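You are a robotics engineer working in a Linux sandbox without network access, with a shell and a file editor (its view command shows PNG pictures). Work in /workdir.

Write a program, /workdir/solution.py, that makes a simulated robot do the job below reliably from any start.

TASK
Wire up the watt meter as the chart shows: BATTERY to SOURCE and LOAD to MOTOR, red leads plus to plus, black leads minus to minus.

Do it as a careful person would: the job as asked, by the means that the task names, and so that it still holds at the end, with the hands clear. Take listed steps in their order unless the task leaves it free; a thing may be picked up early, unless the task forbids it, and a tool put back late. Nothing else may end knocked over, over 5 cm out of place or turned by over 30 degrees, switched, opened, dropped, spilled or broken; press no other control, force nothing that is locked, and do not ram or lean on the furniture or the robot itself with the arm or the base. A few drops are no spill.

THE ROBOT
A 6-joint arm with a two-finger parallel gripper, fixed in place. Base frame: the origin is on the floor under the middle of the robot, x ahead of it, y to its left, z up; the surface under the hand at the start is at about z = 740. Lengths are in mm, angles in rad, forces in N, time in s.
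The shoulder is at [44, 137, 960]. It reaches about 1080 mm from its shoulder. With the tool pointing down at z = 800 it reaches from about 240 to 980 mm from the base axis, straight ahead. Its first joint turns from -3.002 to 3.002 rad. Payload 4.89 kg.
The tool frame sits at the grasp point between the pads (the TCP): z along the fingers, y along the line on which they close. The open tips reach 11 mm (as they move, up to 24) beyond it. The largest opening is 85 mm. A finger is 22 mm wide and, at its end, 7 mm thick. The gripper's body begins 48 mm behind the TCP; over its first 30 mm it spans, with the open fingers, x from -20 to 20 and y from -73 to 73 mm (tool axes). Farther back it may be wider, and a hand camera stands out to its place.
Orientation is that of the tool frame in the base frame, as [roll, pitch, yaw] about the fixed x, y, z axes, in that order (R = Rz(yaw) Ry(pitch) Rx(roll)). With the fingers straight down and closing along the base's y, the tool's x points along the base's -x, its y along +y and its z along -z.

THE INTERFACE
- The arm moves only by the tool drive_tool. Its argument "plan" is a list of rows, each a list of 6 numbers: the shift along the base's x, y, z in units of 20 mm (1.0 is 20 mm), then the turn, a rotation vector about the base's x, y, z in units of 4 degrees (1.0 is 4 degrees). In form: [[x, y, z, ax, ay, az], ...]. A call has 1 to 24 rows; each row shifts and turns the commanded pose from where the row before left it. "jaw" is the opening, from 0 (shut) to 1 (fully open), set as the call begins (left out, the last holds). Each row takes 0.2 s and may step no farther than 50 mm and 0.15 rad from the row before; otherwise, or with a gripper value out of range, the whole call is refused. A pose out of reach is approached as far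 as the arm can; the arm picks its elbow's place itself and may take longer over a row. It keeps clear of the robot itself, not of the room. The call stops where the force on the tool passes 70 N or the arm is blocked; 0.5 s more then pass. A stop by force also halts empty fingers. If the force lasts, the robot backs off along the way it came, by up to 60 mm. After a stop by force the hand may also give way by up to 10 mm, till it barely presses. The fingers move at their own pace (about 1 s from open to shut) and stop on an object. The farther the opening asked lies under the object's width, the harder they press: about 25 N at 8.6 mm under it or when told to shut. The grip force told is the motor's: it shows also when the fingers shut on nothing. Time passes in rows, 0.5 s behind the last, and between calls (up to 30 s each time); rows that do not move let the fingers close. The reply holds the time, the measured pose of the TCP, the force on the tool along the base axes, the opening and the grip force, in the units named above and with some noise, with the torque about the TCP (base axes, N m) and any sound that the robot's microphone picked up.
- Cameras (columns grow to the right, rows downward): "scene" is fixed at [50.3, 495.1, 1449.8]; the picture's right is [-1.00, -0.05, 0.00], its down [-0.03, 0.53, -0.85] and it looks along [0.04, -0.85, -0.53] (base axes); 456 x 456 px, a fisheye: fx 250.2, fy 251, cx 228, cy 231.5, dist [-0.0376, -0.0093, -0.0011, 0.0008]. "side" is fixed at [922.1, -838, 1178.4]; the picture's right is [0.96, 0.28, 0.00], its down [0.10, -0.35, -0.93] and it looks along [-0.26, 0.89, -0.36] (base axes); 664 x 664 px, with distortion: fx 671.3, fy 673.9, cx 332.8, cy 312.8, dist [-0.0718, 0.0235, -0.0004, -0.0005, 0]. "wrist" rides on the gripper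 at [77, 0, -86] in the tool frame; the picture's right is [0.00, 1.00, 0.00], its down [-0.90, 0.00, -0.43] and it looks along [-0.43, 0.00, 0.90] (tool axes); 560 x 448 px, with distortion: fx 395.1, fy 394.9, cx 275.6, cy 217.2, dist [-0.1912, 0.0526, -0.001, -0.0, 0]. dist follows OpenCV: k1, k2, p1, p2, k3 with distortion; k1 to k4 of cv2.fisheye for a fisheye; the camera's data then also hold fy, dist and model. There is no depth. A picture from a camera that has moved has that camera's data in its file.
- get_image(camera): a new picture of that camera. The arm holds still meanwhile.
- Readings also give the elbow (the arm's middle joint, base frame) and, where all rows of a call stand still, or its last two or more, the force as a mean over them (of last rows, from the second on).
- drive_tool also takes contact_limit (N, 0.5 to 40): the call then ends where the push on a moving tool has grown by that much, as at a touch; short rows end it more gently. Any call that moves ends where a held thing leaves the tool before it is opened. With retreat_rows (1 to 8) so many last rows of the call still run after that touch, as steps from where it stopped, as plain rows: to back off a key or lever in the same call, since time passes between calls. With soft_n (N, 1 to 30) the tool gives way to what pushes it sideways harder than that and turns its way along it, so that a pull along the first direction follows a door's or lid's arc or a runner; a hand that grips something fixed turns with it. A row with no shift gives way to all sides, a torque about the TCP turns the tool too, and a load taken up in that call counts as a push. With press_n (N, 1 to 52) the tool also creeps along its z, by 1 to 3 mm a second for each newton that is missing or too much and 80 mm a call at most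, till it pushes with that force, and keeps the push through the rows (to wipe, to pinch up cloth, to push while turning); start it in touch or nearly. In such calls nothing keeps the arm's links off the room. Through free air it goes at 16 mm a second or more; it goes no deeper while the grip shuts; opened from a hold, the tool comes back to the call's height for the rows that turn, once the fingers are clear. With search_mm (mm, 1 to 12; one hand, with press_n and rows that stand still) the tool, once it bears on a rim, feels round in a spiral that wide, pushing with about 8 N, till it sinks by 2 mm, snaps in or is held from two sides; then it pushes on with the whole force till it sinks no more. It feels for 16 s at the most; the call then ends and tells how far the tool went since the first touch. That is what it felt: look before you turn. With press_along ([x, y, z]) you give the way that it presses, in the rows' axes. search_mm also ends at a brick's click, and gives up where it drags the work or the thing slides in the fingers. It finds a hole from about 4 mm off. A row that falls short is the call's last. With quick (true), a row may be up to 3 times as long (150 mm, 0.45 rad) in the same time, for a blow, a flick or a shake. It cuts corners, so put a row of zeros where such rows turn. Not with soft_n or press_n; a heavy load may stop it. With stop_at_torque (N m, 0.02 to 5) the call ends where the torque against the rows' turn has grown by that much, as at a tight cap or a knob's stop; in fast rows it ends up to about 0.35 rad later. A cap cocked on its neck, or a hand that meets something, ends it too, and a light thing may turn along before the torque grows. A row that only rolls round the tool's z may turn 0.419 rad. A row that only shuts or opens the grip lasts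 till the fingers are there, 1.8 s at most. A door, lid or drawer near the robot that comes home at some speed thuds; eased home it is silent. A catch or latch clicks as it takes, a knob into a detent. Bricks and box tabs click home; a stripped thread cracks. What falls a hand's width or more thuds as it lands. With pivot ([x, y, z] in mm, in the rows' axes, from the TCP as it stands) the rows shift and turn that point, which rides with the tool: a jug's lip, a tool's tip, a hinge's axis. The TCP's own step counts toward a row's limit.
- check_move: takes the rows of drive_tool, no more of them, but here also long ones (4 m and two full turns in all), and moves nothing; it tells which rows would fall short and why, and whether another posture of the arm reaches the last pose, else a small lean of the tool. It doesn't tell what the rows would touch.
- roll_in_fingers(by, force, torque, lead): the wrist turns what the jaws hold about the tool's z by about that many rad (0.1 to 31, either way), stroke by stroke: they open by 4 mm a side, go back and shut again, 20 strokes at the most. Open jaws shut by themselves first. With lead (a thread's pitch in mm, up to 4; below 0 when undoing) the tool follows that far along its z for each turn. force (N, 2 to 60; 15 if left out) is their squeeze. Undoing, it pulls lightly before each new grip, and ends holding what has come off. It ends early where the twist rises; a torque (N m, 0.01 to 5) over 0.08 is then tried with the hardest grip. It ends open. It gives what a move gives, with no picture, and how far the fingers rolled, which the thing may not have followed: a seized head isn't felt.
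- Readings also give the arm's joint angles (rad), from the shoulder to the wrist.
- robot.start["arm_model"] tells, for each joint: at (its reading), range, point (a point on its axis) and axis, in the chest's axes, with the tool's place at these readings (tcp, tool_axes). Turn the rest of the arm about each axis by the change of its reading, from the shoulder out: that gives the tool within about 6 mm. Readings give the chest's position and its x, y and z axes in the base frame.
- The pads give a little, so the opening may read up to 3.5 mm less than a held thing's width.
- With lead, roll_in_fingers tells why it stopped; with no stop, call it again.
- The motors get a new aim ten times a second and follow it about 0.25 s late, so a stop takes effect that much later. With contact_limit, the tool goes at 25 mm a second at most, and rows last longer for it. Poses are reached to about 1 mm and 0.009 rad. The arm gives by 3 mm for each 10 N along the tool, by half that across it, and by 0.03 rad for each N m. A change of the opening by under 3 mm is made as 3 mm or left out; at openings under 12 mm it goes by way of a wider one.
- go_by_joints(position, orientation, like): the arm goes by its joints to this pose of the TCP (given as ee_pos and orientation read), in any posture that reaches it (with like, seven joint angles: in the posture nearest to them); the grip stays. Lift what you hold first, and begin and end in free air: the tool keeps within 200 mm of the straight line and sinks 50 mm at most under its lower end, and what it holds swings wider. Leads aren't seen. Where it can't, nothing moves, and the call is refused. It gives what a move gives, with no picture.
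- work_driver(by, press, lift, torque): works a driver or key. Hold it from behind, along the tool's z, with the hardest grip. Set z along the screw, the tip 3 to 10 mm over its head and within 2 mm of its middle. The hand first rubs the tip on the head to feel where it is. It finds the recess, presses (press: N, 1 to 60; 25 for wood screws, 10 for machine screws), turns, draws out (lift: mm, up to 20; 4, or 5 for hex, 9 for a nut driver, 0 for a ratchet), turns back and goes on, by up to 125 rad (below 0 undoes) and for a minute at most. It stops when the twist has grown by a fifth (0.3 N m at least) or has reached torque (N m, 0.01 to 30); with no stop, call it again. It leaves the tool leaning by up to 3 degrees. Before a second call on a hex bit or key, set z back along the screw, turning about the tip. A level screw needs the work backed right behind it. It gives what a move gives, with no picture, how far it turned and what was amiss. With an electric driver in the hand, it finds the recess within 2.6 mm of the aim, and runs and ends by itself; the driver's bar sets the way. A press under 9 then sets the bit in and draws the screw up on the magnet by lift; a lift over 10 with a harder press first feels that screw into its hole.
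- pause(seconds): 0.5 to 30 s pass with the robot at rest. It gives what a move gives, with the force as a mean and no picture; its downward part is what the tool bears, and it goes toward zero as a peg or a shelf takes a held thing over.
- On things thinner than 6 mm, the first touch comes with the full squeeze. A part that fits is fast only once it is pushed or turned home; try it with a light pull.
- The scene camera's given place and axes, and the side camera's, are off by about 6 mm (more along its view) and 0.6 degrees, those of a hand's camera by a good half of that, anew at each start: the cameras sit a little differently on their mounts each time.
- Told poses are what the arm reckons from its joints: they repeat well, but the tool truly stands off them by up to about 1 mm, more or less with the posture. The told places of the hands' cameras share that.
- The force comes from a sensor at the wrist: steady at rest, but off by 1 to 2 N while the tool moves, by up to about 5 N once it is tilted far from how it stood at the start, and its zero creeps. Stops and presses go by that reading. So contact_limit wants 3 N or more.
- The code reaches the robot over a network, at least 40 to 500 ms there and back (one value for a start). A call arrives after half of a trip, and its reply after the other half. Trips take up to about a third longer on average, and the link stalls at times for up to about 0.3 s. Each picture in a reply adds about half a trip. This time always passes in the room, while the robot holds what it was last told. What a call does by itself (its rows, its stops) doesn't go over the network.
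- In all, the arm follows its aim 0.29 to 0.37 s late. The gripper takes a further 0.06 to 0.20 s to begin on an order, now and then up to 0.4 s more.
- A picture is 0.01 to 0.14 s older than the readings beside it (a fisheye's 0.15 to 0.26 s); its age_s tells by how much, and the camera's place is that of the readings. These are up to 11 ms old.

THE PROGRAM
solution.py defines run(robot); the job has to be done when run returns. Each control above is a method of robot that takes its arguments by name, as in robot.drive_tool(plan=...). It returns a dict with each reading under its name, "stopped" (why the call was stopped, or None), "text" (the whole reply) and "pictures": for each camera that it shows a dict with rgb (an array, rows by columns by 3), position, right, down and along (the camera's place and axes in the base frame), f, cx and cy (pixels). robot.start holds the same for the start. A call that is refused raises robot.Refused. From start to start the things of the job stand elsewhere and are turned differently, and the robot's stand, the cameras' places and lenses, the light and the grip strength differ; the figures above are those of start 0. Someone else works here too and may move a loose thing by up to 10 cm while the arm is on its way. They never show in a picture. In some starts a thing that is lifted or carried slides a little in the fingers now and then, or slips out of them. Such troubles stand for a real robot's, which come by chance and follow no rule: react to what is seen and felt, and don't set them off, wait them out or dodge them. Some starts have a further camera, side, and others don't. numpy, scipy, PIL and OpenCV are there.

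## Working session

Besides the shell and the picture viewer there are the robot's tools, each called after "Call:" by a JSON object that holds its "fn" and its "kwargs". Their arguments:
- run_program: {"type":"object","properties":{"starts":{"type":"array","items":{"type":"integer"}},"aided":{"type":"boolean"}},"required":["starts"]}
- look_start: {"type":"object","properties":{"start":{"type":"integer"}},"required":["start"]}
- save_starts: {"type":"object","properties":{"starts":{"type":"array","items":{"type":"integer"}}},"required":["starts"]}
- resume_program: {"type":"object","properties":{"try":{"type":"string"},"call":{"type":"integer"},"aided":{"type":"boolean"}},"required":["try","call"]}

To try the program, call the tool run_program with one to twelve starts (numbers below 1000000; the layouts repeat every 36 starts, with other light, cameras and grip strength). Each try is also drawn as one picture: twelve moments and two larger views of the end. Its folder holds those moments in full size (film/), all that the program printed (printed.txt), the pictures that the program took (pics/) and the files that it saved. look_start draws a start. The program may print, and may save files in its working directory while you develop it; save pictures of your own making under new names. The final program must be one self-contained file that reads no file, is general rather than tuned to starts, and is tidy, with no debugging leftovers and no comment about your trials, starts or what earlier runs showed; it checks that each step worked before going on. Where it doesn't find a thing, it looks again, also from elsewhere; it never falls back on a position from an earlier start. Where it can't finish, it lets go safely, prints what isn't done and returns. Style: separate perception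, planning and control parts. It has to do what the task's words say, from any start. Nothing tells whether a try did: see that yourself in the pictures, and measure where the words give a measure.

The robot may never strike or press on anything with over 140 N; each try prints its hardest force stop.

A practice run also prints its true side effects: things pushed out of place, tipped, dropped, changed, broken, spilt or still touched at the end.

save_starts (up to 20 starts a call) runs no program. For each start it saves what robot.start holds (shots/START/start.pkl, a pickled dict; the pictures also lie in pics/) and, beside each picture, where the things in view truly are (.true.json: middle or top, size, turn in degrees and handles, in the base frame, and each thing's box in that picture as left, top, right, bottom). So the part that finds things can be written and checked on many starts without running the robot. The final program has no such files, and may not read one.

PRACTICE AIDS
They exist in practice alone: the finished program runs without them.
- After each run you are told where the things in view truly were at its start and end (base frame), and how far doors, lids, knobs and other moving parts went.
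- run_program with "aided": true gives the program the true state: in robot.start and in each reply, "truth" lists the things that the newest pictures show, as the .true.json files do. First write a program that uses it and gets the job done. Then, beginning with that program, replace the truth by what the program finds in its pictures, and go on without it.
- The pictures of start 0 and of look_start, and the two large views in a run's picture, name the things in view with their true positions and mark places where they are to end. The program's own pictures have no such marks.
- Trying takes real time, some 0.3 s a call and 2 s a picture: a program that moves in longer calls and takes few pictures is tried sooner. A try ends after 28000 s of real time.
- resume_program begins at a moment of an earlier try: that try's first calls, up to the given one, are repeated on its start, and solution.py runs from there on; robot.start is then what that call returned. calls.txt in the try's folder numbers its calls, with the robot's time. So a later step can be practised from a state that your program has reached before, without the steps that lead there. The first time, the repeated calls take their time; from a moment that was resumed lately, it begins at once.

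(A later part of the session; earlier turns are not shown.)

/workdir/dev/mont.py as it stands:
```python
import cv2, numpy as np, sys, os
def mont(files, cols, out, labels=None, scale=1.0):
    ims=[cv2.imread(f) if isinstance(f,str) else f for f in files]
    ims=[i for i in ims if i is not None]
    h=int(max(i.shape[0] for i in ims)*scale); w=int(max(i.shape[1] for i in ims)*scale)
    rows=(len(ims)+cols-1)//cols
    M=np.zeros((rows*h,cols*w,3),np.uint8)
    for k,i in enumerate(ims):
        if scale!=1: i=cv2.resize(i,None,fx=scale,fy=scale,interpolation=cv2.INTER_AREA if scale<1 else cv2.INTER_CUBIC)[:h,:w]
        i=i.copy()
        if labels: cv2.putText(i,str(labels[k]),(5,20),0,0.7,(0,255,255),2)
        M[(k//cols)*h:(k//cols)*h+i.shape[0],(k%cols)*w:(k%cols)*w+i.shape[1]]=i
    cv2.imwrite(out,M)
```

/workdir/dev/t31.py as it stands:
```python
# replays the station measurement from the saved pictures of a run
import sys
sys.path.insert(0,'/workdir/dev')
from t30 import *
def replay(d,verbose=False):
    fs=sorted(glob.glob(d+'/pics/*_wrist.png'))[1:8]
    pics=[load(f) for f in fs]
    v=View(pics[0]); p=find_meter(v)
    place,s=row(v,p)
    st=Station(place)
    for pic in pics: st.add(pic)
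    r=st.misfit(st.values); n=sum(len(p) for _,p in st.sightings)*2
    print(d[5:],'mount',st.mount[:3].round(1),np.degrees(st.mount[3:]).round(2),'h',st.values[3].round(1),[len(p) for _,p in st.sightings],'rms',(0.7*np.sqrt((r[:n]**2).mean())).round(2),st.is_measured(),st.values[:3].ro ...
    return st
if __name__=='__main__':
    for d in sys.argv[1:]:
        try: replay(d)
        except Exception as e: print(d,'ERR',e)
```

Call:
{"fn": "run_program", "kwargs": {"starts": [2052,2053,2054,2055,2056,2057,2058,2059,2060,2061,2062,2063]}}

```text
start 2052: the program ran to its end; ended at 661 s after 329 calls; force stops 0; side effects: none; picture: runs/036_start2052/film.png
truly, at the start (base frame, mm): red test lead middle [606.0, 17.0, 743.0]; red banana plug middle [635.0, 99.0, 746.0], turned -40.0 degrees; red banana plug middle [681.0, 56.0, 746.0], turned -43.0 degrees; black test lead middle [652.0, -122.0, 749.0]; black banana plug middle [713.0, -74.0, 747.0], turned 144.0 degrees; black banana plug middle [721.0, -98.0, 747.0], turned 92.0 degrees; red test lead middle [733.0, -172.0, 743.0]; red banana plug middle [801.0, -119.0, 746.0], turned -74.0 degrees; red banana plug middle [818.0, -179.0, 746.0], turned -74.0 degrees; black test lead middle [872.0, -286.0, 743.0]; black banana plug middle [890.0, -202.0, 746.0], turned -33.0 degrees; black banana plug middle [942.0, -235.0, 746.0], turned -33.0 degrees; large motor bell middle [453.0, 141.0, 756.0], turned -45.0 degrees; copper stator middle [541.0, 223.0, 751.0], turned -45.0 degrees
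truly, at the end (base frame, mm): red test lead middle [688.0, 4.0, 767.0]; red banana plug middle [692.0, 103.0, 778.0], turned -45.0 degrees; red banana plug middle [785.0, 10.0, 778.0], turned -45.0 degrees; black test lead middle [716.0, -22.0, 781.0]; black banana plug middle [718.0, 76.0, 778.0], turned 135.0 degrees; black banana plug middle [812.0, -17.0, 778.0], turned -44.0 degrees; red test lead middle [842.0, -151.0, 769.0]; red banana plug middle [846.0, -51.0, 778.0], turned -45.0 degrees; red banana plug middle [939.0, -144.0, 778.0], turned -45.0 degrees; black test lead middle [865.0, -175.0, 767.0]; black banana plug middle [873.0, -78.0, 778.0], turned -45.0 degrees; black banana plug middle [966.0, -171.0, 778.0], turned -45.0 degrees; large motor bell middle [453.0, 141.0, 756.0], turned -45.0 degrees; copper stator middle [541.0, 223.0, 751.0], turned -45.0 degrees; wiring chart middle [957.0, 95.0, 873.0], turned -45.0 degrees; brass nut middle [368.0, 184.0, 747.0], turned -45.0 degrees
SOURCE +: done
BATTERY +: done
LOAD -: done
MOTOR -: the pin doesn't find the hole
MOTOR -: done
MOTOR +: done
LOAD +: done
dragging a black plug clear: done
BATTERY -: done
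SOURCE -: done
All four leads are plugged in as the chart shows.

start 2053: the program ran to its end; ended at 521 s after 286 calls; force stops 0; side effects: none; picture: runs/036_start2053/film.png
truly, at the start (base frame, mm): red test lead middle [564.0, -12.0, 743.0]; red banana plug middle [634.0, 38.0, 746.0], turned -76.0 degrees; red banana plug middle [649.0, -22.0, 746.0], turned -76.0 degrees; black test lead middle [652.0, -107.0, 743.0]; black banana plug middle [704.0, -38.0, 746.0], turned -58.0 degrees; black banana plug middle [737.0, -91.0, 746.0], turned -58.0 degrees; red test lead middle [711.0, -225.0, 743.0]; red banana plug middle [760.0, -154.0, 746.0], turned -56.0 degrees; red banana plug middle [794.0, -206.0, 746.0], turned -56.0 degrees; black test lead middle [836.0, -321.0, 743.0]; black banana plug middle [868.0, -242.0, 746.0], turned -43.0 degrees; black banana plug middle [914.0, -284.0, 746.0], turned -43.0 degrees; copper stator middle [506.0, 187.0, 751.0], turned -45.0 degrees; large motor bell middle [417.0, 106.0, 756.0], turned -45.0 degrees; leaflet middle [551.0, 423.0, 873.0], turned -45.0 degrees; brass nut middle [332.0, 148.0, 747.0], turned -45.0 degrees
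truly, at the end (base frame, mm): red test lead middle [652.0, -32.0, 769.0]; red banana plug middle [656.0, 68.0, 778.0], turned -45.0 degrees; red banana plug middle [749.0, -25.0, 778.0], turned -45.0 degrees; black test lead middle [676.0, -57.0, 767.0]; black banana plug middle [683.0, 41.0, 778.0], turned -45.0 degrees; black banana plug middle [776.0, -52.0, 778.0], turned -45.0 degrees; red test lead middle [807.0, -186.0, 767.0]; red banana plug middle [810.0, -86.0, 778.0], turned -45.0 degrees; red banana plug middle [904.0, -180.0, 778.0], turned -45.0 degrees; black test lead middle [830.0, -211.0, 768.0]; black banana plug middle [837.0, -113.0, 778.0], turned -45.0 degrees; black banana plug middle [930.0, -206.0, 778.0], turned -45.0 degrees; wiring chart middle [922.0, 59.0, 873.0], turned -45.0 degrees; wing rib middle [881.0, -404.0, 758.0], turned -45.0 degrees; wing rib middle [909.0, -424.0, 758.0], turned -45.0 degrees; rib holder middle [909.0, -449.0, 746.0], turned -45.0 degrees
MOTOR +: done
LOAD +: done
LOAD -: done
MOTOR -: done
BATTERY -: done
SOURCE -: done
dragging a red plug clear: done
SOURCE +: done
BATTERY +: done
All four leads are plugged in as the chart shows.

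start 2054: the program ran to its end; ended at 542 s after 276 calls; force stops 0; side effects: none; picture: runs/036_start2054/film.png
truly, at the start (base frame, mm): red test lead middle [626.0, -24.0, 743.0]; red banana plug middle [640.0, 61.0, 746.0], turned -30.0 degrees; red banana plug middle [693.0, 29.0, 746.0], turned -30.0 degrees; black test lead middle [739.0, -157.0, 743.0]; black banana plug middle [763.0, -74.0, 746.0], turned -37.0 degrees; black banana plug middle [813.0, -111.0, 746.0], turned -37.0 degrees; red test lead middle [776.0, -243.0, 743.0]; red banana plug middle [816.0, -166.0, 746.0], turned -49.0 degrees; red banana plug middle [856.0, -213.0, 746.0], turned -49.0 degrees; black test lead middle [897.0, -318.0, 743.0]; black banana plug middle [922.0, -236.0, 746.0], turned -38.0 degrees; black banana plug middle [971.0, -274.0, 746.0], turned -38.0 degrees
truly, at the end (base frame, mm): red test lead middle [723.0, -32.0, 769.0]; red banana plug middle [727.0, 68.0, 778.0], turned -45.0 degrees; red banana plug middle [820.0, -25.0, 778.0], turned -45.0 degrees; black test lead middle [747.0, -57.0, 767.0]; black banana plug middle [754.0, 41.0, 778.0], turned -45.0 degrees; black banana plug middle [847.0, -52.0, 778.0], turned -45.0 degrees; red test lead middle [877.0, -186.0, 769.0]; red banana plug middle [881.0, -86.0, 778.0], turned -45.0 degrees; red banana plug middle [974.0, -180.0, 778.0], turned -45.0 degrees; black test lead middle [901.0, -211.0, 767.0]; black banana plug middle [908.0, -113.0, 778.0], turned -45.0 degrees; black banana plug middle [1001.0, -206.0, 778.0], turned -45.0 degrees; large motor bell middle [488.0, 106.0, 756.0], turned -45.0 degrees; copper stator middle [576.0, 187.0, 751.0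], turned -45.0 degrees; wiring chart middle [993.0, 59.0, 873.0], turned -45.0 degrees; brass nut middle [403.0, 148.0, 747.0], turned -45.0 degrees
BATTERY -: done
SOURCE -: done
SOURCE +: done
BATTERY +: done
LOAD -: done
MOTOR -: done
MOTOR +: done
LOAD +: done
All four leads are plugged in as the chart shows.

start 2055: the program ran to its end; ended at 524 s after 273 calls; force stops 0; side effects: none; picture: runs/036_start2055/film.png
truly, at the start (base frame, mm): red test lead middle [557.0, -14.0, 743.0]; red banana plug middle [594.0, 64.0, 746.0], turned -46.0 degrees; red banana plug middle [636.0, 19.0, 746.0], turned -46.0 degrees; black test lead middle [650.0, -145.0, 743.0]; black banana plug middle [694.0, -71.0, 746.0], turned -52.0 degrees; black banana plug middle [732.0, -119.0, 746.0], turned -52.0 degrees; red test lead middle [769.0, -165.0, 743.0]; red banana plug middle [795.0, -83.0, 746.0], turned -39.0 degrees; red banana plug middle [843.0, -122.0, 746.0], turned -39.0 degrees; black test lead middle [811.0, -326.0, 743.0]; black banana plug middle [802.0, -240.0, 746.0], turned -15.0 degrees; black banana plug middle [862.0, -256.0, 746.0], turned -15.0 degrees; leaflet middle [586.0, 459.0, 873.0], turned -45.0 degrees; copper stator middle [541.0, 223.0, 751.0], turned -45.0 degrees; large motor bell middle [453.0, 141.0, 756.0], turned -45.0 degrees; brass nut middle [368.0, 184.0, 747.0], turned -45.0 degrees
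truly, at the end (base frame, mm): red test lead middle [688.0, 4.0, 767.0]; red banana plug middle [692.0, 103.0, 778.0], turned -45.0 degrees; red banana plug middle [785.0, 10.0, 778.0], turned -45.0 degrees; black test lead middle [711.0, -21.0, 768.0]; black banana plug middle [718.0, 76.0, 778.0], turned -45.0 degrees; black banana plug middle [812.0, -17.0, 778.0], turned -45.0 degrees; red test lead middle [842.0, -150.0, 767.0]; red banana plug middle [846.0, -51.0, 778.0], turned -45.0 degrees; red banana plug middle [939.0, -144.0, 778.0], turned -45.0 degrees; black test lead middle [866.0, -176.0, 768.0]; black banana plug middle [873.0, -78.0, 778.0], turned -45.0 degrees; black banana plug middle [966.0, -171.0, 778.0], turned -45.0 degrees; large motor bell middle [453.0, 141.0, 756.0], turned -45.0 degrees; copper stator middle [541.0, 223.0, 751.0], turned -45.0 degrees; wiring chart middle [957.0, 95.0, 873.0], turned -45.0 degrees; brass nut middle [368.0, 184.0, 747.0], turned -45.0 degrees
MOTOR +: done
LOAD +: done
SOURCE +: done
BATTERY +: done
BATTERY -: done
SOURCE -: done
LOAD -: done
MOTOR -: done
All four leads are plugged in as the chart shows.

start 2056: the program ran to its end; ended at 490 s after 272 calls; force stops 0; side effects: none; picture: runs/036_start2056/film.png
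truly, at the start (base frame, mm): red test lead middle [575.0, -39.0, 743.0]; red banana plug middle [637.0, 21.0, 746.0], turned -67.0 degrees; red banana plug middle [661.0, -36.0, 746.0], turned -67.0 degrees; black test lead middle [682.0, -208.0, 743.0]; black banana plug middle [704.0, -124.0, 746.0], turned -35.0 degrees; black banana plug middle [754.0, -160.0, 746.0], turned -35.0 degrees; red test lead middle [803.0, -273.0, 743.0]; red banana plug middle [796.0, -187.0, 746.0], turned -17.0 degrees; red banana plug middle [855.0, -205.0, 746.0], turned -17.0 degrees; black test lead middle [867.0, -340.0, 743.0]; black banana plug middle [908.0, -264.0, 746.0], turned -49.0 degrees; black banana plug middle [948.0, -311.0, 746.0], turned -49.0 degrees; large motor bell middle [453.0, 71.0, 756.0], turned -45.0 degrees; copper stator middle [541.0, 152.0, 751.0], turned -45.0 degrees; brass nut middle [368.0, 113.0, 747.0], turned -45.0 degrees
truly, at the end (base frame, mm): red test lead middle [688.0, -67.0, 767.0]; red banana plug middle [692.0, 32.0, 778.0], turned -45.0 degrees; red banana plug middle [785.0, -61.0, 778.0], turned -45.0 degrees; black test lead middle [712.0, -92.0, 769.0]; black banana plug middle [718.0, 6.0, 778.0], turned -45.0 degrees; black banana plug middle [812.0, -88.0, 778.0], turned -45.0 degrees; red test lead middle [842.0, -221.0, 767.0]; red banana plug middle [846.0, -122.0, 778.0], turned -45.0 degrees; red banana plug middle [939.0, -215.0, 778.0], turned -45.0 degrees; black test lead middle [866.0, -247.0, 769.0]; black banana plug middle [873.0, -149.0, 778.0], turned -45.0 degrees; black banana plug middle [966.0, -242.0, 778.0], turned -45.0 degrees; large motor bell middle [453.0, 71.0, 756.0], turned -45.0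 degrees; copper stator middle [541.0, 152.0, 751.0], turned -45.0 degrees; wiring chart middle [957.0, 24.0, 873.0], turned -45.0 degrees; brass nut middle [368.0, 113.0, 747.0], turned -45.0 degrees
LOAD -: done
MOTOR -: done
SOURCE +: done
BATTERY +: done
BATTERY -: done
SOURCE -: done
MOTOR +: done
LOAD +: done
All four leads are plugged in as the chart shows.

start 2057: the program ran to its end; ended at 493 s after 292 calls; force stops 0; side effects: none; picture: runs/036_start2057/film.png
truly, at the start (base frame, mm): red test lead middle [621.0, -86.0, 743.0]; red banana plug middle [650.0, -5.0, 746.0], turned -41.0 degrees; red banana plug middle [696.0, -45.0, 746.0], turned -41.0 degrees; black test lead middle [709.0, -159.0, 743.0]; black banana plug middle [760.0, -90.0, 746.0], turned -58.0 degrees; black banana plug middle [793.0, -142.0, 746.0], turned -58.0 degrees; red test lead middle [772.0, -294.0, 743.0]; red banana plug middle [801.0, -213.0, 746.0], turned -41.0 degrees; red banana plug middle [848.0, -254.0, 746.0], turned -41.0 degrees; black test lead middle [875.0, -379.0, 743.0]; black banana plug middle [883.0, -293.0, 746.0], turned -26.0 degrees; black banana plug middle [939.0, -321.0, 746.0], turned -26.0 degrees; large motor bell middle [488.0, 35.0, 756.0], turned -45.0 degrees; brass nut middle [403.0, 78.0, 747.0], turned -45.0 degrees; copper stator middle [576.0, 117.0, 751.0], turned -45.0 degrees; burnt stator middle [339.0, 156.0, 751.0], turned -45.0 degrees
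truly, at the end (base frame, mm): red test lead middle [723.0, -102.0, 769.0]; red banana plug middle [727.0, -3.0, 778.0], turned -45.0 degrees; red banana plug middle [820.0, -96.0, 778.0], turned -45.0 degrees; black test lead middle [747.0, -127.0, 767.0]; black banana plug middle [754.0, -30.0, 778.0], turned -45.0 degrees; black banana plug middle [847.0, -123.0, 778.0], turned -45.0 degrees; red test lead middle [877.0, -256.0, 767.0]; red banana plug middle [881.0, -157.0, 778.0], turned -45.0 degrees; red banana plug middle [974.0, -250.0, 778.0], turned -45.0 degrees; black test lead middle [901.0, -282.0, 769.0]; black banana plug middle [908.0, -184.0, 778.0], turned -45.0 degrees; black banana plug middle [1001.0, -277.0, 778.0], turned -45.0 degrees; large motor bell middle [488.0, 35.0, 756.0], turned -45.0 degrees; copper stator middle [576.0, 117.0, 751.0], turned -45.0 degrees; wiring chart middle [993.0, -12.0, 873.0], turned -45.0 degrees; brass nut middle [403.0, 78.0, 747.0], turned -45.0 degrees
BATTERY -: done
SOURCE -: done
SOURCE +: done
BATTERY +: done
MOTOR +: done
LOAD +: done
dragging a black plug clear: done
LOAD -: done
MOTOR -: done
All four leads are plugged in as the chart shows.

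start 2058: the program ran to its end; ended at 527 s after 300 calls; force stops 0; side effects: none; picture: runs/036_start2058/film.png
truly, at the start (base frame, mm): red test lead middle [606.0, -20.0, 743.0]; red banana plug middle [635.0, 61.0, 746.0], turned -41.0 degrees; red banana plug middle [682.0, 21.0, 746.0], turned -41.0 degrees; black test lead middle [683.0, -80.0, 743.0]; black banana plug middle [734.0, -11.0, 746.0], turned -57.0 degrees; black banana plug middle [768.0, -63.0, 746.0], turned -57.0 degrees; red test lead middle [837.0, -178.0, 743.0]; red banana plug middle [820.0, -93.0, 746.0], turned -9.0 degrees; red banana plug middle [881.0, -105.0, 746.0], turned -11.0 degrees; black test lead middle [872.0, -216.0, 744.0]; black banana plug middle [928.0, -150.0, 746.0], turned -61.0 degrees; black banana plug middle [957.0, -204.0, 746.0], turned -61.0 degrees
truly, at the end (base frame, mm): red test lead middle [723.0, 39.0, 768.0]; red banana plug middle [727.0, 138.0, 778.0], turned -45.0 degrees; red banana plug middle [820.0, 45.0, 778.0], turned -45.0 degrees; black test lead middle [747.0, 14.0, 766.0]; black banana plug middle [754.0, 112.0, 778.0], turned -45.0 degrees; black banana plug middle [847.0, 18.0, 778.0], turned -45.0 degrees; red test lead middle [877.0, -115.0, 769.0]; red banana plug middle [881.0, -16.0, 778.0], turned -45.0 degrees; red banana plug middle [974.0, -109.0, 778.0], turned -45.0 degrees; black test lead middle [901.0, -140.0, 767.0]; black banana plug middle [908.0, -43.0, 778.0], turned -45.0 degrees; black banana plug middle [1001.0, -136.0, 778.0], turned -45.0 degrees; large motor bell middle [488.0, 177.0, 756.0], turned -45.0 degrees; copper stator middle [576.0, 258.0, 751.0], turned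 -45.0 degrees; wiring chart middle [993.0, 130.0, 873.0], turned -45.0 degrees; brass nut middle [403.0, 219.0, 747.0], turned -45.0 degrees
BATTERY -: done
SOURCE -: done
SOURCE +: done
BATTERY +: done
LOAD -: done
MOTOR -: done
dragging a red plug clear: done
MOTOR +: done
LOAD +: done
All four leads are plugged in as the chart shows.

start 2059: the program ran to its end; ended at 538 s after 294 calls; force stops 0; side effects: none; picture: runs/036_start2059/film.png
truly, at the start (base frame, mm): red test lead middle [554.0, -72.0, 743.0]; red banana plug middle [606.0, -4.0, 746.0], turned -58.0 degrees; red banana plug middle [638.0, -56.0, 746.0], turned -58.0 degrees; black test lead middle [656.0, -191.0, 743.0]; black banana plug middle [686.0, -110.0, 746.0], turned -41.0 degrees; black banana plug middle [732.0, -151.0, 746.0], turned -41.0 degrees; red test lead middle [773.0, -265.0, 743.0]; red banana plug middle [810.0, -187.0, 746.0], turned -47.0 degrees; red banana plug middle [852.0, -233.0, 746.0], turned -47.0 degrees; black test lead middle [796.0, -338.0, 743.0]; black banana plug middle [862.0, -282.0, 746.0], turned -71.0 degrees; black banana plug middle [882.0, -341.0, 746.0], turned -71.0 degrees; large motor bell middle [453.0, 71.0, 756.0], turned -45.0 degrees; brass nut middle [368.0, 113.0, 747.0], turned -45.0 degrees; copper stator middle [541.0, 152.0, 751.0], turned -45.0 degrees
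truly, at the end (base frame, mm): red test lead middle [687.0, -67.0, 769.0]; red banana plug middle [692.0, 32.0, 778.0], turned -45.0 degrees; red banana plug middle [785.0, -61.0, 778.0], turned -45.0 degrees; black test lead middle [712.0, -92.0, 767.0]; black banana plug middle [718.0, 6.0, 778.0], turned -45.0 degrees; black banana plug middle [812.0, -88.0, 778.0], turned -45.0 degrees; red test lead middle [842.0, -221.0, 767.0]; red banana plug middle [846.0, -122.0, 778.0], turned -45.0 degrees; red banana plug middle [939.0, -215.0, 778.0], turned -45.0 degrees; black test lead middle [866.0, -247.0, 769.0]; black banana plug middle [873.0, -149.0, 778.0], turned -45.0 degrees; black banana plug middle [966.0, -242.0, 778.0], turned -45.0 degrees; large motor bell middle [453.0, 71.0, 756.0], turned -45.0 degrees; copper stator middle [541.0, 152.0, 751.0], turned -45.0 degrees; wiring chart middle [957.0, 24.0, 873.0], turned -45.0 degrees; brass nut middle [368.0, 113.0, 747.0], turned -45.0 degrees
BATTERY -: done
SOURCE -: done
SOURCE +: done
BATTERY +: done
LOAD -: done
MOTOR -: done
MOTOR +: done
dragging a red plug clear: done
LOAD +: done
All four leads are plugged in as the chart shows.

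start 2060: the program ran to its end; ended at 629 s after 322 calls; force stops 0; side effects: none; picture: runs/036_start2060/film.png
truly, at the start (base frame, mm): red test lead middle [628.0, -114.0, 744.0]; red banana plug middle [610.0, -30.0, 746.0], turned -9.0 degrees; red banana plug middle [672.0, -39.0, 746.0], turned -10.0 degrees; black test lead middle [647.0, -155.0, 743.0]; black banana plug middle [712.0, -98.0, 746.0], turned -70.0 degrees; black banana plug middle [734.0, -157.0, 746.0], turned -70.0 degrees; red test lead middle [772.0, -285.0, 743.0]; red banana plug middle [795.0, -202.0, 746.0], turned -37.0 degrees; red banana plug middle [845.0, -239.0, 746.0], turned -37.0 degrees; black test lead middle [868.0, -360.0, 743.0]; black banana plug middle [888.0, -276.0, 746.0], turned -34.0 degrees; black banana plug middle [939.0, -310.0, 746.0], turned -34.0 degrees
truly, at the end (base frame, mm): red test lead middle [688.0, -66.0, 763.0]; red banana plug middle [692.0, 32.0, 778.0], turned -45.0 degrees; red banana plug middle [785.0, -61.0, 778.0], turned -45.0 degrees; black test lead middle [712.0, -86.0, 762.0]; black banana plug middle [718.0, 6.0, 778.0], turned -45.0 degrees; black banana plug middle [812.0, -88.0, 778.0], turned -45.0 degrees; red test lead middle [842.0, -221.0, 768.0]; red banana plug middle [846.0, -122.0, 778.0], turned -45.0 degrees; red banana plug middle [939.0, -215.0, 778.0], turned -45.0 degrees; black test lead middle [866.0, -246.0, 766.0]; black banana plug middle [873.0, -149.0, 778.0], turned -45.0 degrees; black banana plug middle [966.0, -242.0, 778.0], turned -45.0 degrees; large motor bell middle [453.0, 71.0, 756.0], turned -45.0 degrees; copper stator middle [541.0, 152.0, 751.0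], turned -45.0 degrees; wiring chart middle [957.0, 24.0, 873.0], turned -45.0 degrees; brass nut middle [368.0, 113.0, 747.0], turned -45.0 degrees
LOAD -: done
MOTOR -: done
SOURCE +: done
dragging a black plug clear: done
BATTERY +: done
dragging a black plug clear: done
BATTERY -: done
SOURCE -: done
dragging a red plug clear: done
MOTOR +: done
LOAD +: done
All four leads are plugged in as the chart shows.

start 2061: the program ran to its end; ended at 447 s after 272 calls; force stops 0; side effects: none; picture: runs/036_start2061/film.png
truly, at the start (base frame, mm): red test lead middle [630.0, -118.0, 743.0]; red banana plug middle [614.0, -34.0, 746.0], turned -11.0 degrees; red banana plug middle [675.0, -45.0, 746.0], turned -11.0 degrees; black test lead middle [652.0, -212.0, 743.0]; black banana plug middle [678.0, -129.0, 746.0], turned -38.0 degrees; black banana plug middle [727.0, -168.0, 746.0], turned -38.0 degrees; red test lead middle [761.0, -258.0, 743.0]; red banana plug middle [784.0, -176.0, 746.0], turned -37.0 degrees; red banana plug middle [834.0, -213.0, 746.0], turned -37.0 degrees; black test lead middle [770.0, -382.0, 743.0]; black banana plug middle [795.0, -299.0, 746.0], turned -37.0 degrees; black banana plug middle [844.0, -337.0, 746.0], turned -37.0 degrees
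truly, at the end (base frame, mm): red test lead middle [688.0, -67.0, 767.0]; red banana plug middle [691.0, 33.0, 778.0], turned -45.0 degrees; red banana plug middle [785.0, -61.0, 778.0], turned -45.0 degrees; black test lead middle [712.0, -92.0, 768.0]; black banana plug middle [718.0, 6.0, 778.0], turned -45.0 degrees; black banana plug middle [812.0, -88.0, 778.0], turned -45.0 degrees; red test lead middle [842.0, -221.0, 767.0]; red banana plug middle [846.0, -122.0, 778.0], turned -45.0 degrees; red banana plug middle [939.0, -215.0, 778.0], turned -45.0 degrees; black test lead middle [866.0, -246.0, 768.0]; black banana plug middle [873.0, -149.0, 778.0], turned -45.0 degrees; black banana plug middle [966.0, -242.0, 778.0], turned -45.0 degrees; large motor bell middle [453.0, 71.0, 756.0], turned -45.0 degrees; copper stator middle [541.0, 152.0, 751.0], turned -45.0 degrees; wiring chart middle [957.0, 24.0, 873.0], turned -45.0 degrees; brass nut middle [368.0, 113.0, 747.0], turned -45.0 degrees
MOTOR +: done
LOAD +: done
SOURCE +: done
BATTERY +: done
LOAD -: done
MOTOR -: done
BATTERY -: done
SOURCE -: done
All four leads are plugged in as the chart shows.

start 2062: the program ran to its end; ended at 505 s after 290 calls; force stops 0; side effects: none; picture: runs/036_start2062/film.png
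truly, at the start (base frame, mm): red test lead middle [575.0, -46.0, 743.0]; red banana plug middle [605.0, 35.0, 746.0], turned -41.0 degrees; red banana plug middle [651.0, -6.0, 746.0], turned -41.0 degrees; black test lead middle [672.0, -111.0, 743.0]; black banana plug middle [745.0, -65.0, 746.0], turned -79.0 degrees; black banana plug middle [757.0, -125.0, 746.0], turned -79.0 degrees; red test lead middle [745.0, -201.0, 743.0]; red banana plug middle [813.0, -148.0, 746.0], turned -73.0 degrees; red banana plug middle [831.0, -208.0, 746.0], turned -73.0 degrees; black test lead middle [820.0, -314.0, 743.0]; black banana plug middle [861.0, -238.0, 746.0], turned -49.0 degrees; black banana plug middle [901.0, -284.0, 746.0], turned -49.0 degrees
truly, at the end (base frame, mm): red test lead middle [687.0, -67.0, 768.0]; red banana plug middle [692.0, 32.0, 778.0], turned -45.0 degrees; red banana plug middle [785.0, -61.0, 778.0], turned -45.0 degrees; black test lead middle [718.0, -82.0, 758.0]; black banana plug middle [718.0, 6.0, 778.0], turned -45.0 degrees; black banana plug middle [812.0, -88.0, 778.0], turned -45.0 degrees; red test lead middle [842.0, -221.0, 767.0]; red banana plug middle [846.0, -122.0, 778.0], turned -45.0 degrees; red banana plug middle [939.0, -215.0, 778.0], turned -45.0 degrees; black test lead middle [865.0, -246.0, 768.0]; black banana plug middle [873.0, -149.0, 778.0], turned -45.0 degrees; black banana plug middle [966.0, -242.0, 778.0], turned -45.0 degrees; large motor bell middle [453.0, 71.0, 756.0], turned -45.0 degrees; copper stator middle [541.0, 152.0, 751.0], turned -45.0 degrees; wiring chart middle [957.0, 24.0, 873.0], turned -45.0 degrees; brass nut middle [368.0, 113.0, 747.0], turned -45.0 degrees
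SOURCE +: done
BATTERY +: done
MOTOR +: done
LOAD +: done
BATTERY -: done
SOURCE -: done
dragging a black plug clear: done
LOAD -: done
MOTOR -: done
All four leads are plugged in as the chart shows.

start 2063: the program ran to its end; ended at 625 s after 292 calls; force stops 0; side effects: none; picture: runs/036_start2063/film.png
truly, at the start (base frame, mm): red test lead middle [554.0, -25.0, 743.0]; red banana plug middle [611.0, 40.0, 746.0], turned -63.0 degrees; red banana plug middle [639.0, -15.0, 746.0], turned -63.0 degrees; black test lead middle [629.0, -178.0, 743.0]; black banana plug middle [688.0, -115.0, 746.0], turned -64.0 degrees; black banana plug middle [715.0, -171.0, 746.0], turned -64.0 degrees; red test lead middle [739.0, -246.0, 743.0]; red banana plug middle [777.0, -168.0, 746.0], turned -48.0 degrees; red banana plug middle [819.0, -214.0, 746.0], turned -48.0 degrees; black test lead middle [831.0, -323.0, 743.0]; black banana plug middle [882.0, -254.0, 746.0], turned -57.0 degrees; black banana plug middle [915.0, -306.0, 746.0], turned -57.0 degrees
truly, at the end (base frame, mm): red test lead middle [687.0, -67.0, 769.0]; red banana plug middle [692.0, 33.0, 778.0], turned -45.0 degrees; red banana plug middle [785.0, -61.0, 778.0], turned -45.0 degrees; black test lead middle [712.0, -92.0, 767.0]; black banana plug middle [718.0, 6.0, 778.0], turned -45.0 degrees; black banana plug middle [812.0, -88.0, 778.0], turned -45.0 degrees; red test lead middle [842.0, -221.0, 768.0]; red banana plug middle [846.0, -122.0, 778.0], turned -45.0 degrees; red banana plug middle [939.0, -215.0, 778.0], turned -45.0 degrees; black test lead middle [866.0, -246.0, 767.0]; black banana plug middle [873.0, -149.0, 778.0], turned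 -45.0 degrees; black banana plug middle [966.0, -242.0, 778.0], turned -45.0 degrees; large motor bell middle [453.0, 71.0, 756.0], turned -45.0 degrees; copper stator middle [541.0, 152.0, 751.0], turned -45.0 degrees; wiring chart middle [957.0, 24.0, 873.0], turned -45.0 degrees; brass nut middle [368.0, 113.0, 747.0], turned -45.0 degrees
BATTERY -: done
SOURCE -: done
SOURCE +: done
BATTERY +: done
LOAD -: done
MOTOR -: done
dragging a red plug clear: done
MOTOR +: done
LOAD +: done
All four leads are plugged in as the chart shows.
```

```bash
cd /workdir && ls runs/036_start2052 runs/036_start2052/pics | head -90 | tr '\n' ' '; echo; sed -n '100,150p' runs/036_start2052/calls.txt | cut -c1-220; python3 dev/t32.py runs/036_start2052 -240 240 3,4,10 | cut -c1-300
```

```text
runs/036_start2052: calls.txt film film.png pics printed.txt solution.py  runs/036_start2052/pics: 000_scene.json 000_scene.png 000_side.json 000_side.png 000_wrist.json 000_wrist.png 002_wrist.json 002_wrist.png 005_wrist.json 005_wrist.png 007_wrist.json 007_wrist.png 010_wrist.json 010_wrist.png 012_wrist.json 012_wrist.png 015_wrist.json 015_wrist.png 017_wrist.json 017_wrist.png 020_wrist.json 020_wrist.png 022_wrist.json 022_wrist.png 024_wrist.json 024_wrist.png 029_wrist.json 029_wrist.png 042_wrist.json 042_wrist.png 065_wrist.json 065_wrist.png 067_wrist.json 067_wrist.png 070_wrist.json 070_wrist.png 074_wrist.json 074_wrist.png 087_wrist.json 087_wrist.png 104_wrist.json 104_wrist.png 106_wrist.json 106_wrist.png 108_wrist.json 108_wrist.png 112_wrist.json 112_wrist.png 124_wrist.json 124_wrist.png 140_wrist.json 140_wrist.png 142_wrist.json 142_wrist.png 145_wrist.json 145_wrist.png 148_wrist.json 148_wrist.png 160_wrist.json 160_wrist.png 165_wrist.json 165_wrist.png 169_wrist.json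 169_wrist.png 174_wrist.json 174_wrist.png 184_wrist.json 184_wrist.png 186_wrist.json 186_wrist.png 189_wrist.json 189_wrist.png 192_wrist.json 192_wrist.png 203_wrist.json 203_wrist.png 220_wrist.json 220_wrist.png 222_wrist.json 222_wrist.png 224_wrist.json 
100 198.6 s drive_tool
101 199.9 s drive_tool
102 201.2 s drive_tool
103 202.5 s drive_tool
104 203.8 s drive_tool
105 205.1 s drive_tool
106 206.4 s drive_tool
107 207.8 s drive_tool
108 208.9 s drive_tool
109 210.8 s drive_tool
110 216.5 s drive_tool
111 218.6 s drive_tool
112 218.9 s get_image
113 221.0 s drive_tool
114 221.3 s get_image
115 223.3 s drive_tool
116 223.6 s get_image
117 230.1 s check_move
118 233.5 s drive_tool
119 233.8 s get_image
120 235.3 s drive_tool
121 238.4 s drive_tool
122 241.5 s drive_tool
123 243.0 s drive_tool
124 244.3 s drive_tool
125 244.6 s check_move
126 247.9 s drive_tool
127 250.6 s drive_tool
128 252.6 s drive_tool
129 252.9 s get_image
130 256.4 s drive_tool
131 260.1 s drive_tool
132 262.4 s drive_tool
133 262.7 s get_image
134 266.0 s drive_tool
135 269.0 s drive_tool
136 271.1 s drive_tool
137 271.5 s get_image
138 274.9 s drive_tool
139 278.1 s drive_tool
140 280.2 s drive_tool
141 280.5 s get_image
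142 284.0 s drive_tool
143 287.0 s drive_tool
144 289.1 s drive_tool
145 295.0 s drive_tool
146 296.3 s drive_tool
147 302.0 s drive_tool
148 304.1 s drive_tool
149 307.0 s drive_tool
150 307.5 s get_image
036_start2052 mount [-1.5 -3.4  0.5] [ 0.1  0.2 -0.5] h 740.0 [6, 3, 4, 4, 4, 4] rms 0.08 True [836.6 -27.4 315. ]
3 140 3 [('r', 'B+', True), ('r', 'S+', True), ('r', array([ 38.3, -94.2,   6. , -29.2,  -1.2]), True), ('r', array([  92.9, -124.2,    5. ,  -28.6,    0.6]), True), ('b', 'L-', True), ('b', array([189. , -91.4,   6.5, -55.1,  -2.5]), True), ('b', array([ -52.3, -125.3,    6.8,    7.1,   -6.9]), Tru
4 184 3 [('r', 'B+', True), ('r', 'S+', True), ('r', array([ 38.2, -94.6,   6. , -29.2,  -1.2]), True), ('r', array([  92.9, -124.2,    5.5,  -28.6,    0. ]), True), ('b', 'L-', True), ('b', array([188. , -92.1,   5.5, -45.2,   0. ]), True), ('b', array([ -52.3, -125.9,    7.2,    7.6,   -6.2]), Tru
10 373 3 [('r', 'B+', True), ('r', 'S+', True), ('r', 'L+', True), ('r', 'M+', True), ('b', 'B-', True), ('b', 'S-', True), ('b', 'L-', True), ('b', 'M-', True)]
```

View /workdir/view/a.png

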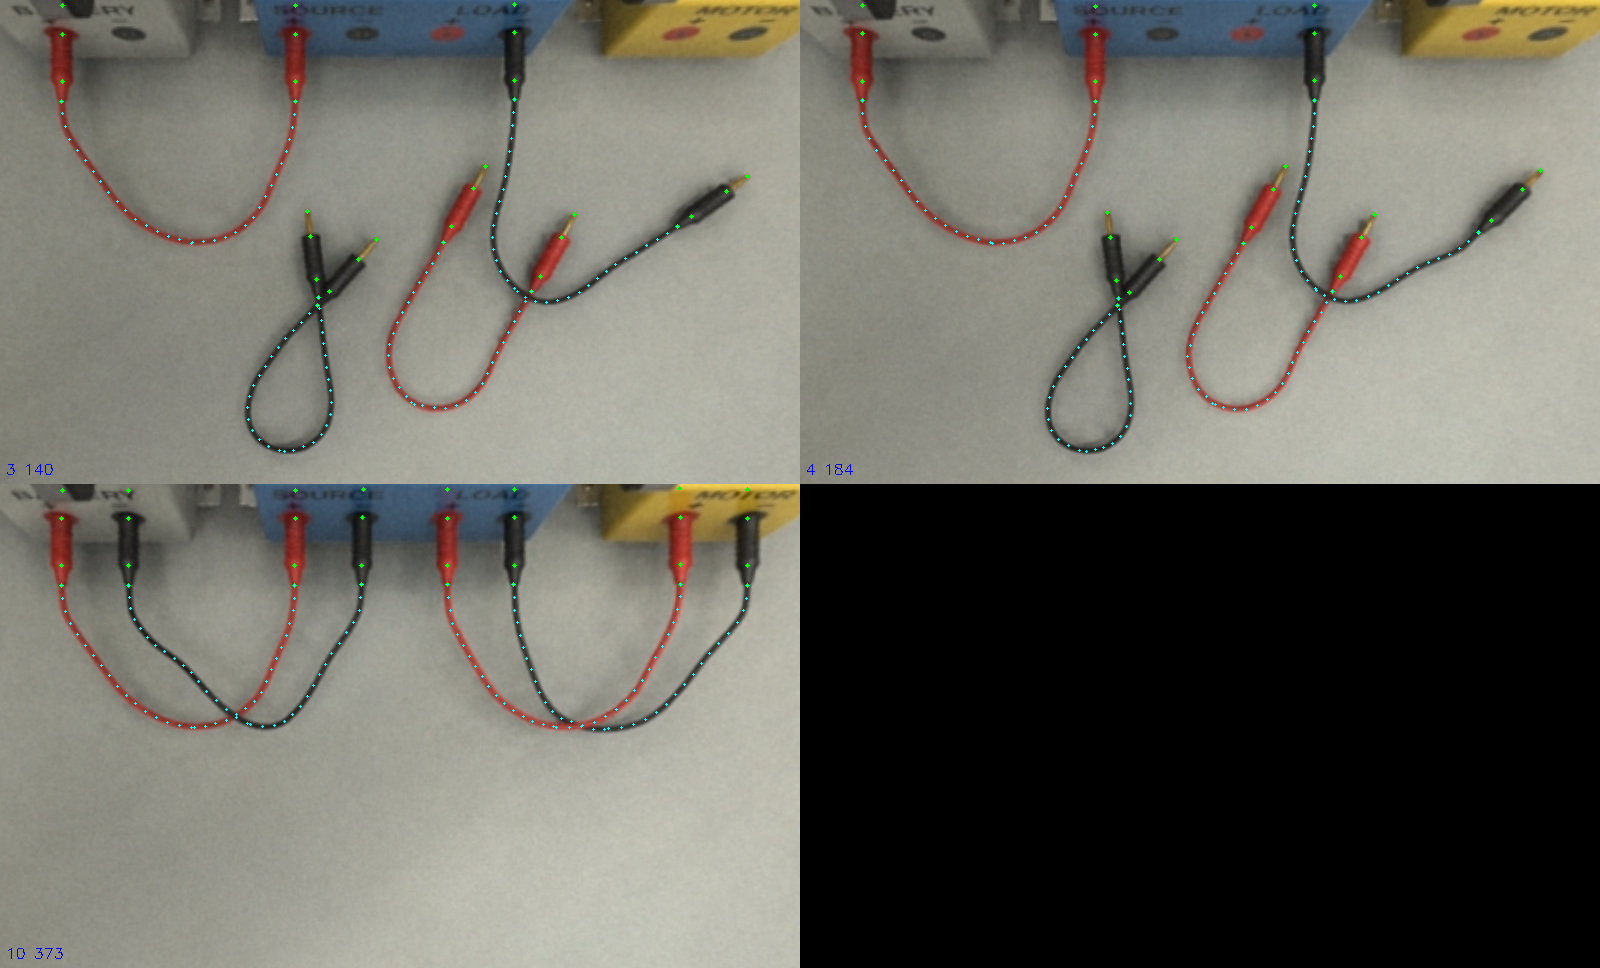

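```bash
cd /workdir && md5sum solution.py solution_final_candidate.py && python3 -m py_compile solution.py && wc -l solution.py && grep -nE "open\(|pickle|imread|imwrite|truth|np\.load|np\.save" solution.py || echo "no file access / truth use"
```

```text
b7fe947a0940d362ace6d25d637aea4c  solution.py
b7fe947a0940d362ace6d25d637aea4c  solution_final_candidate.py
1263 solution.py
no file access / truth use
```

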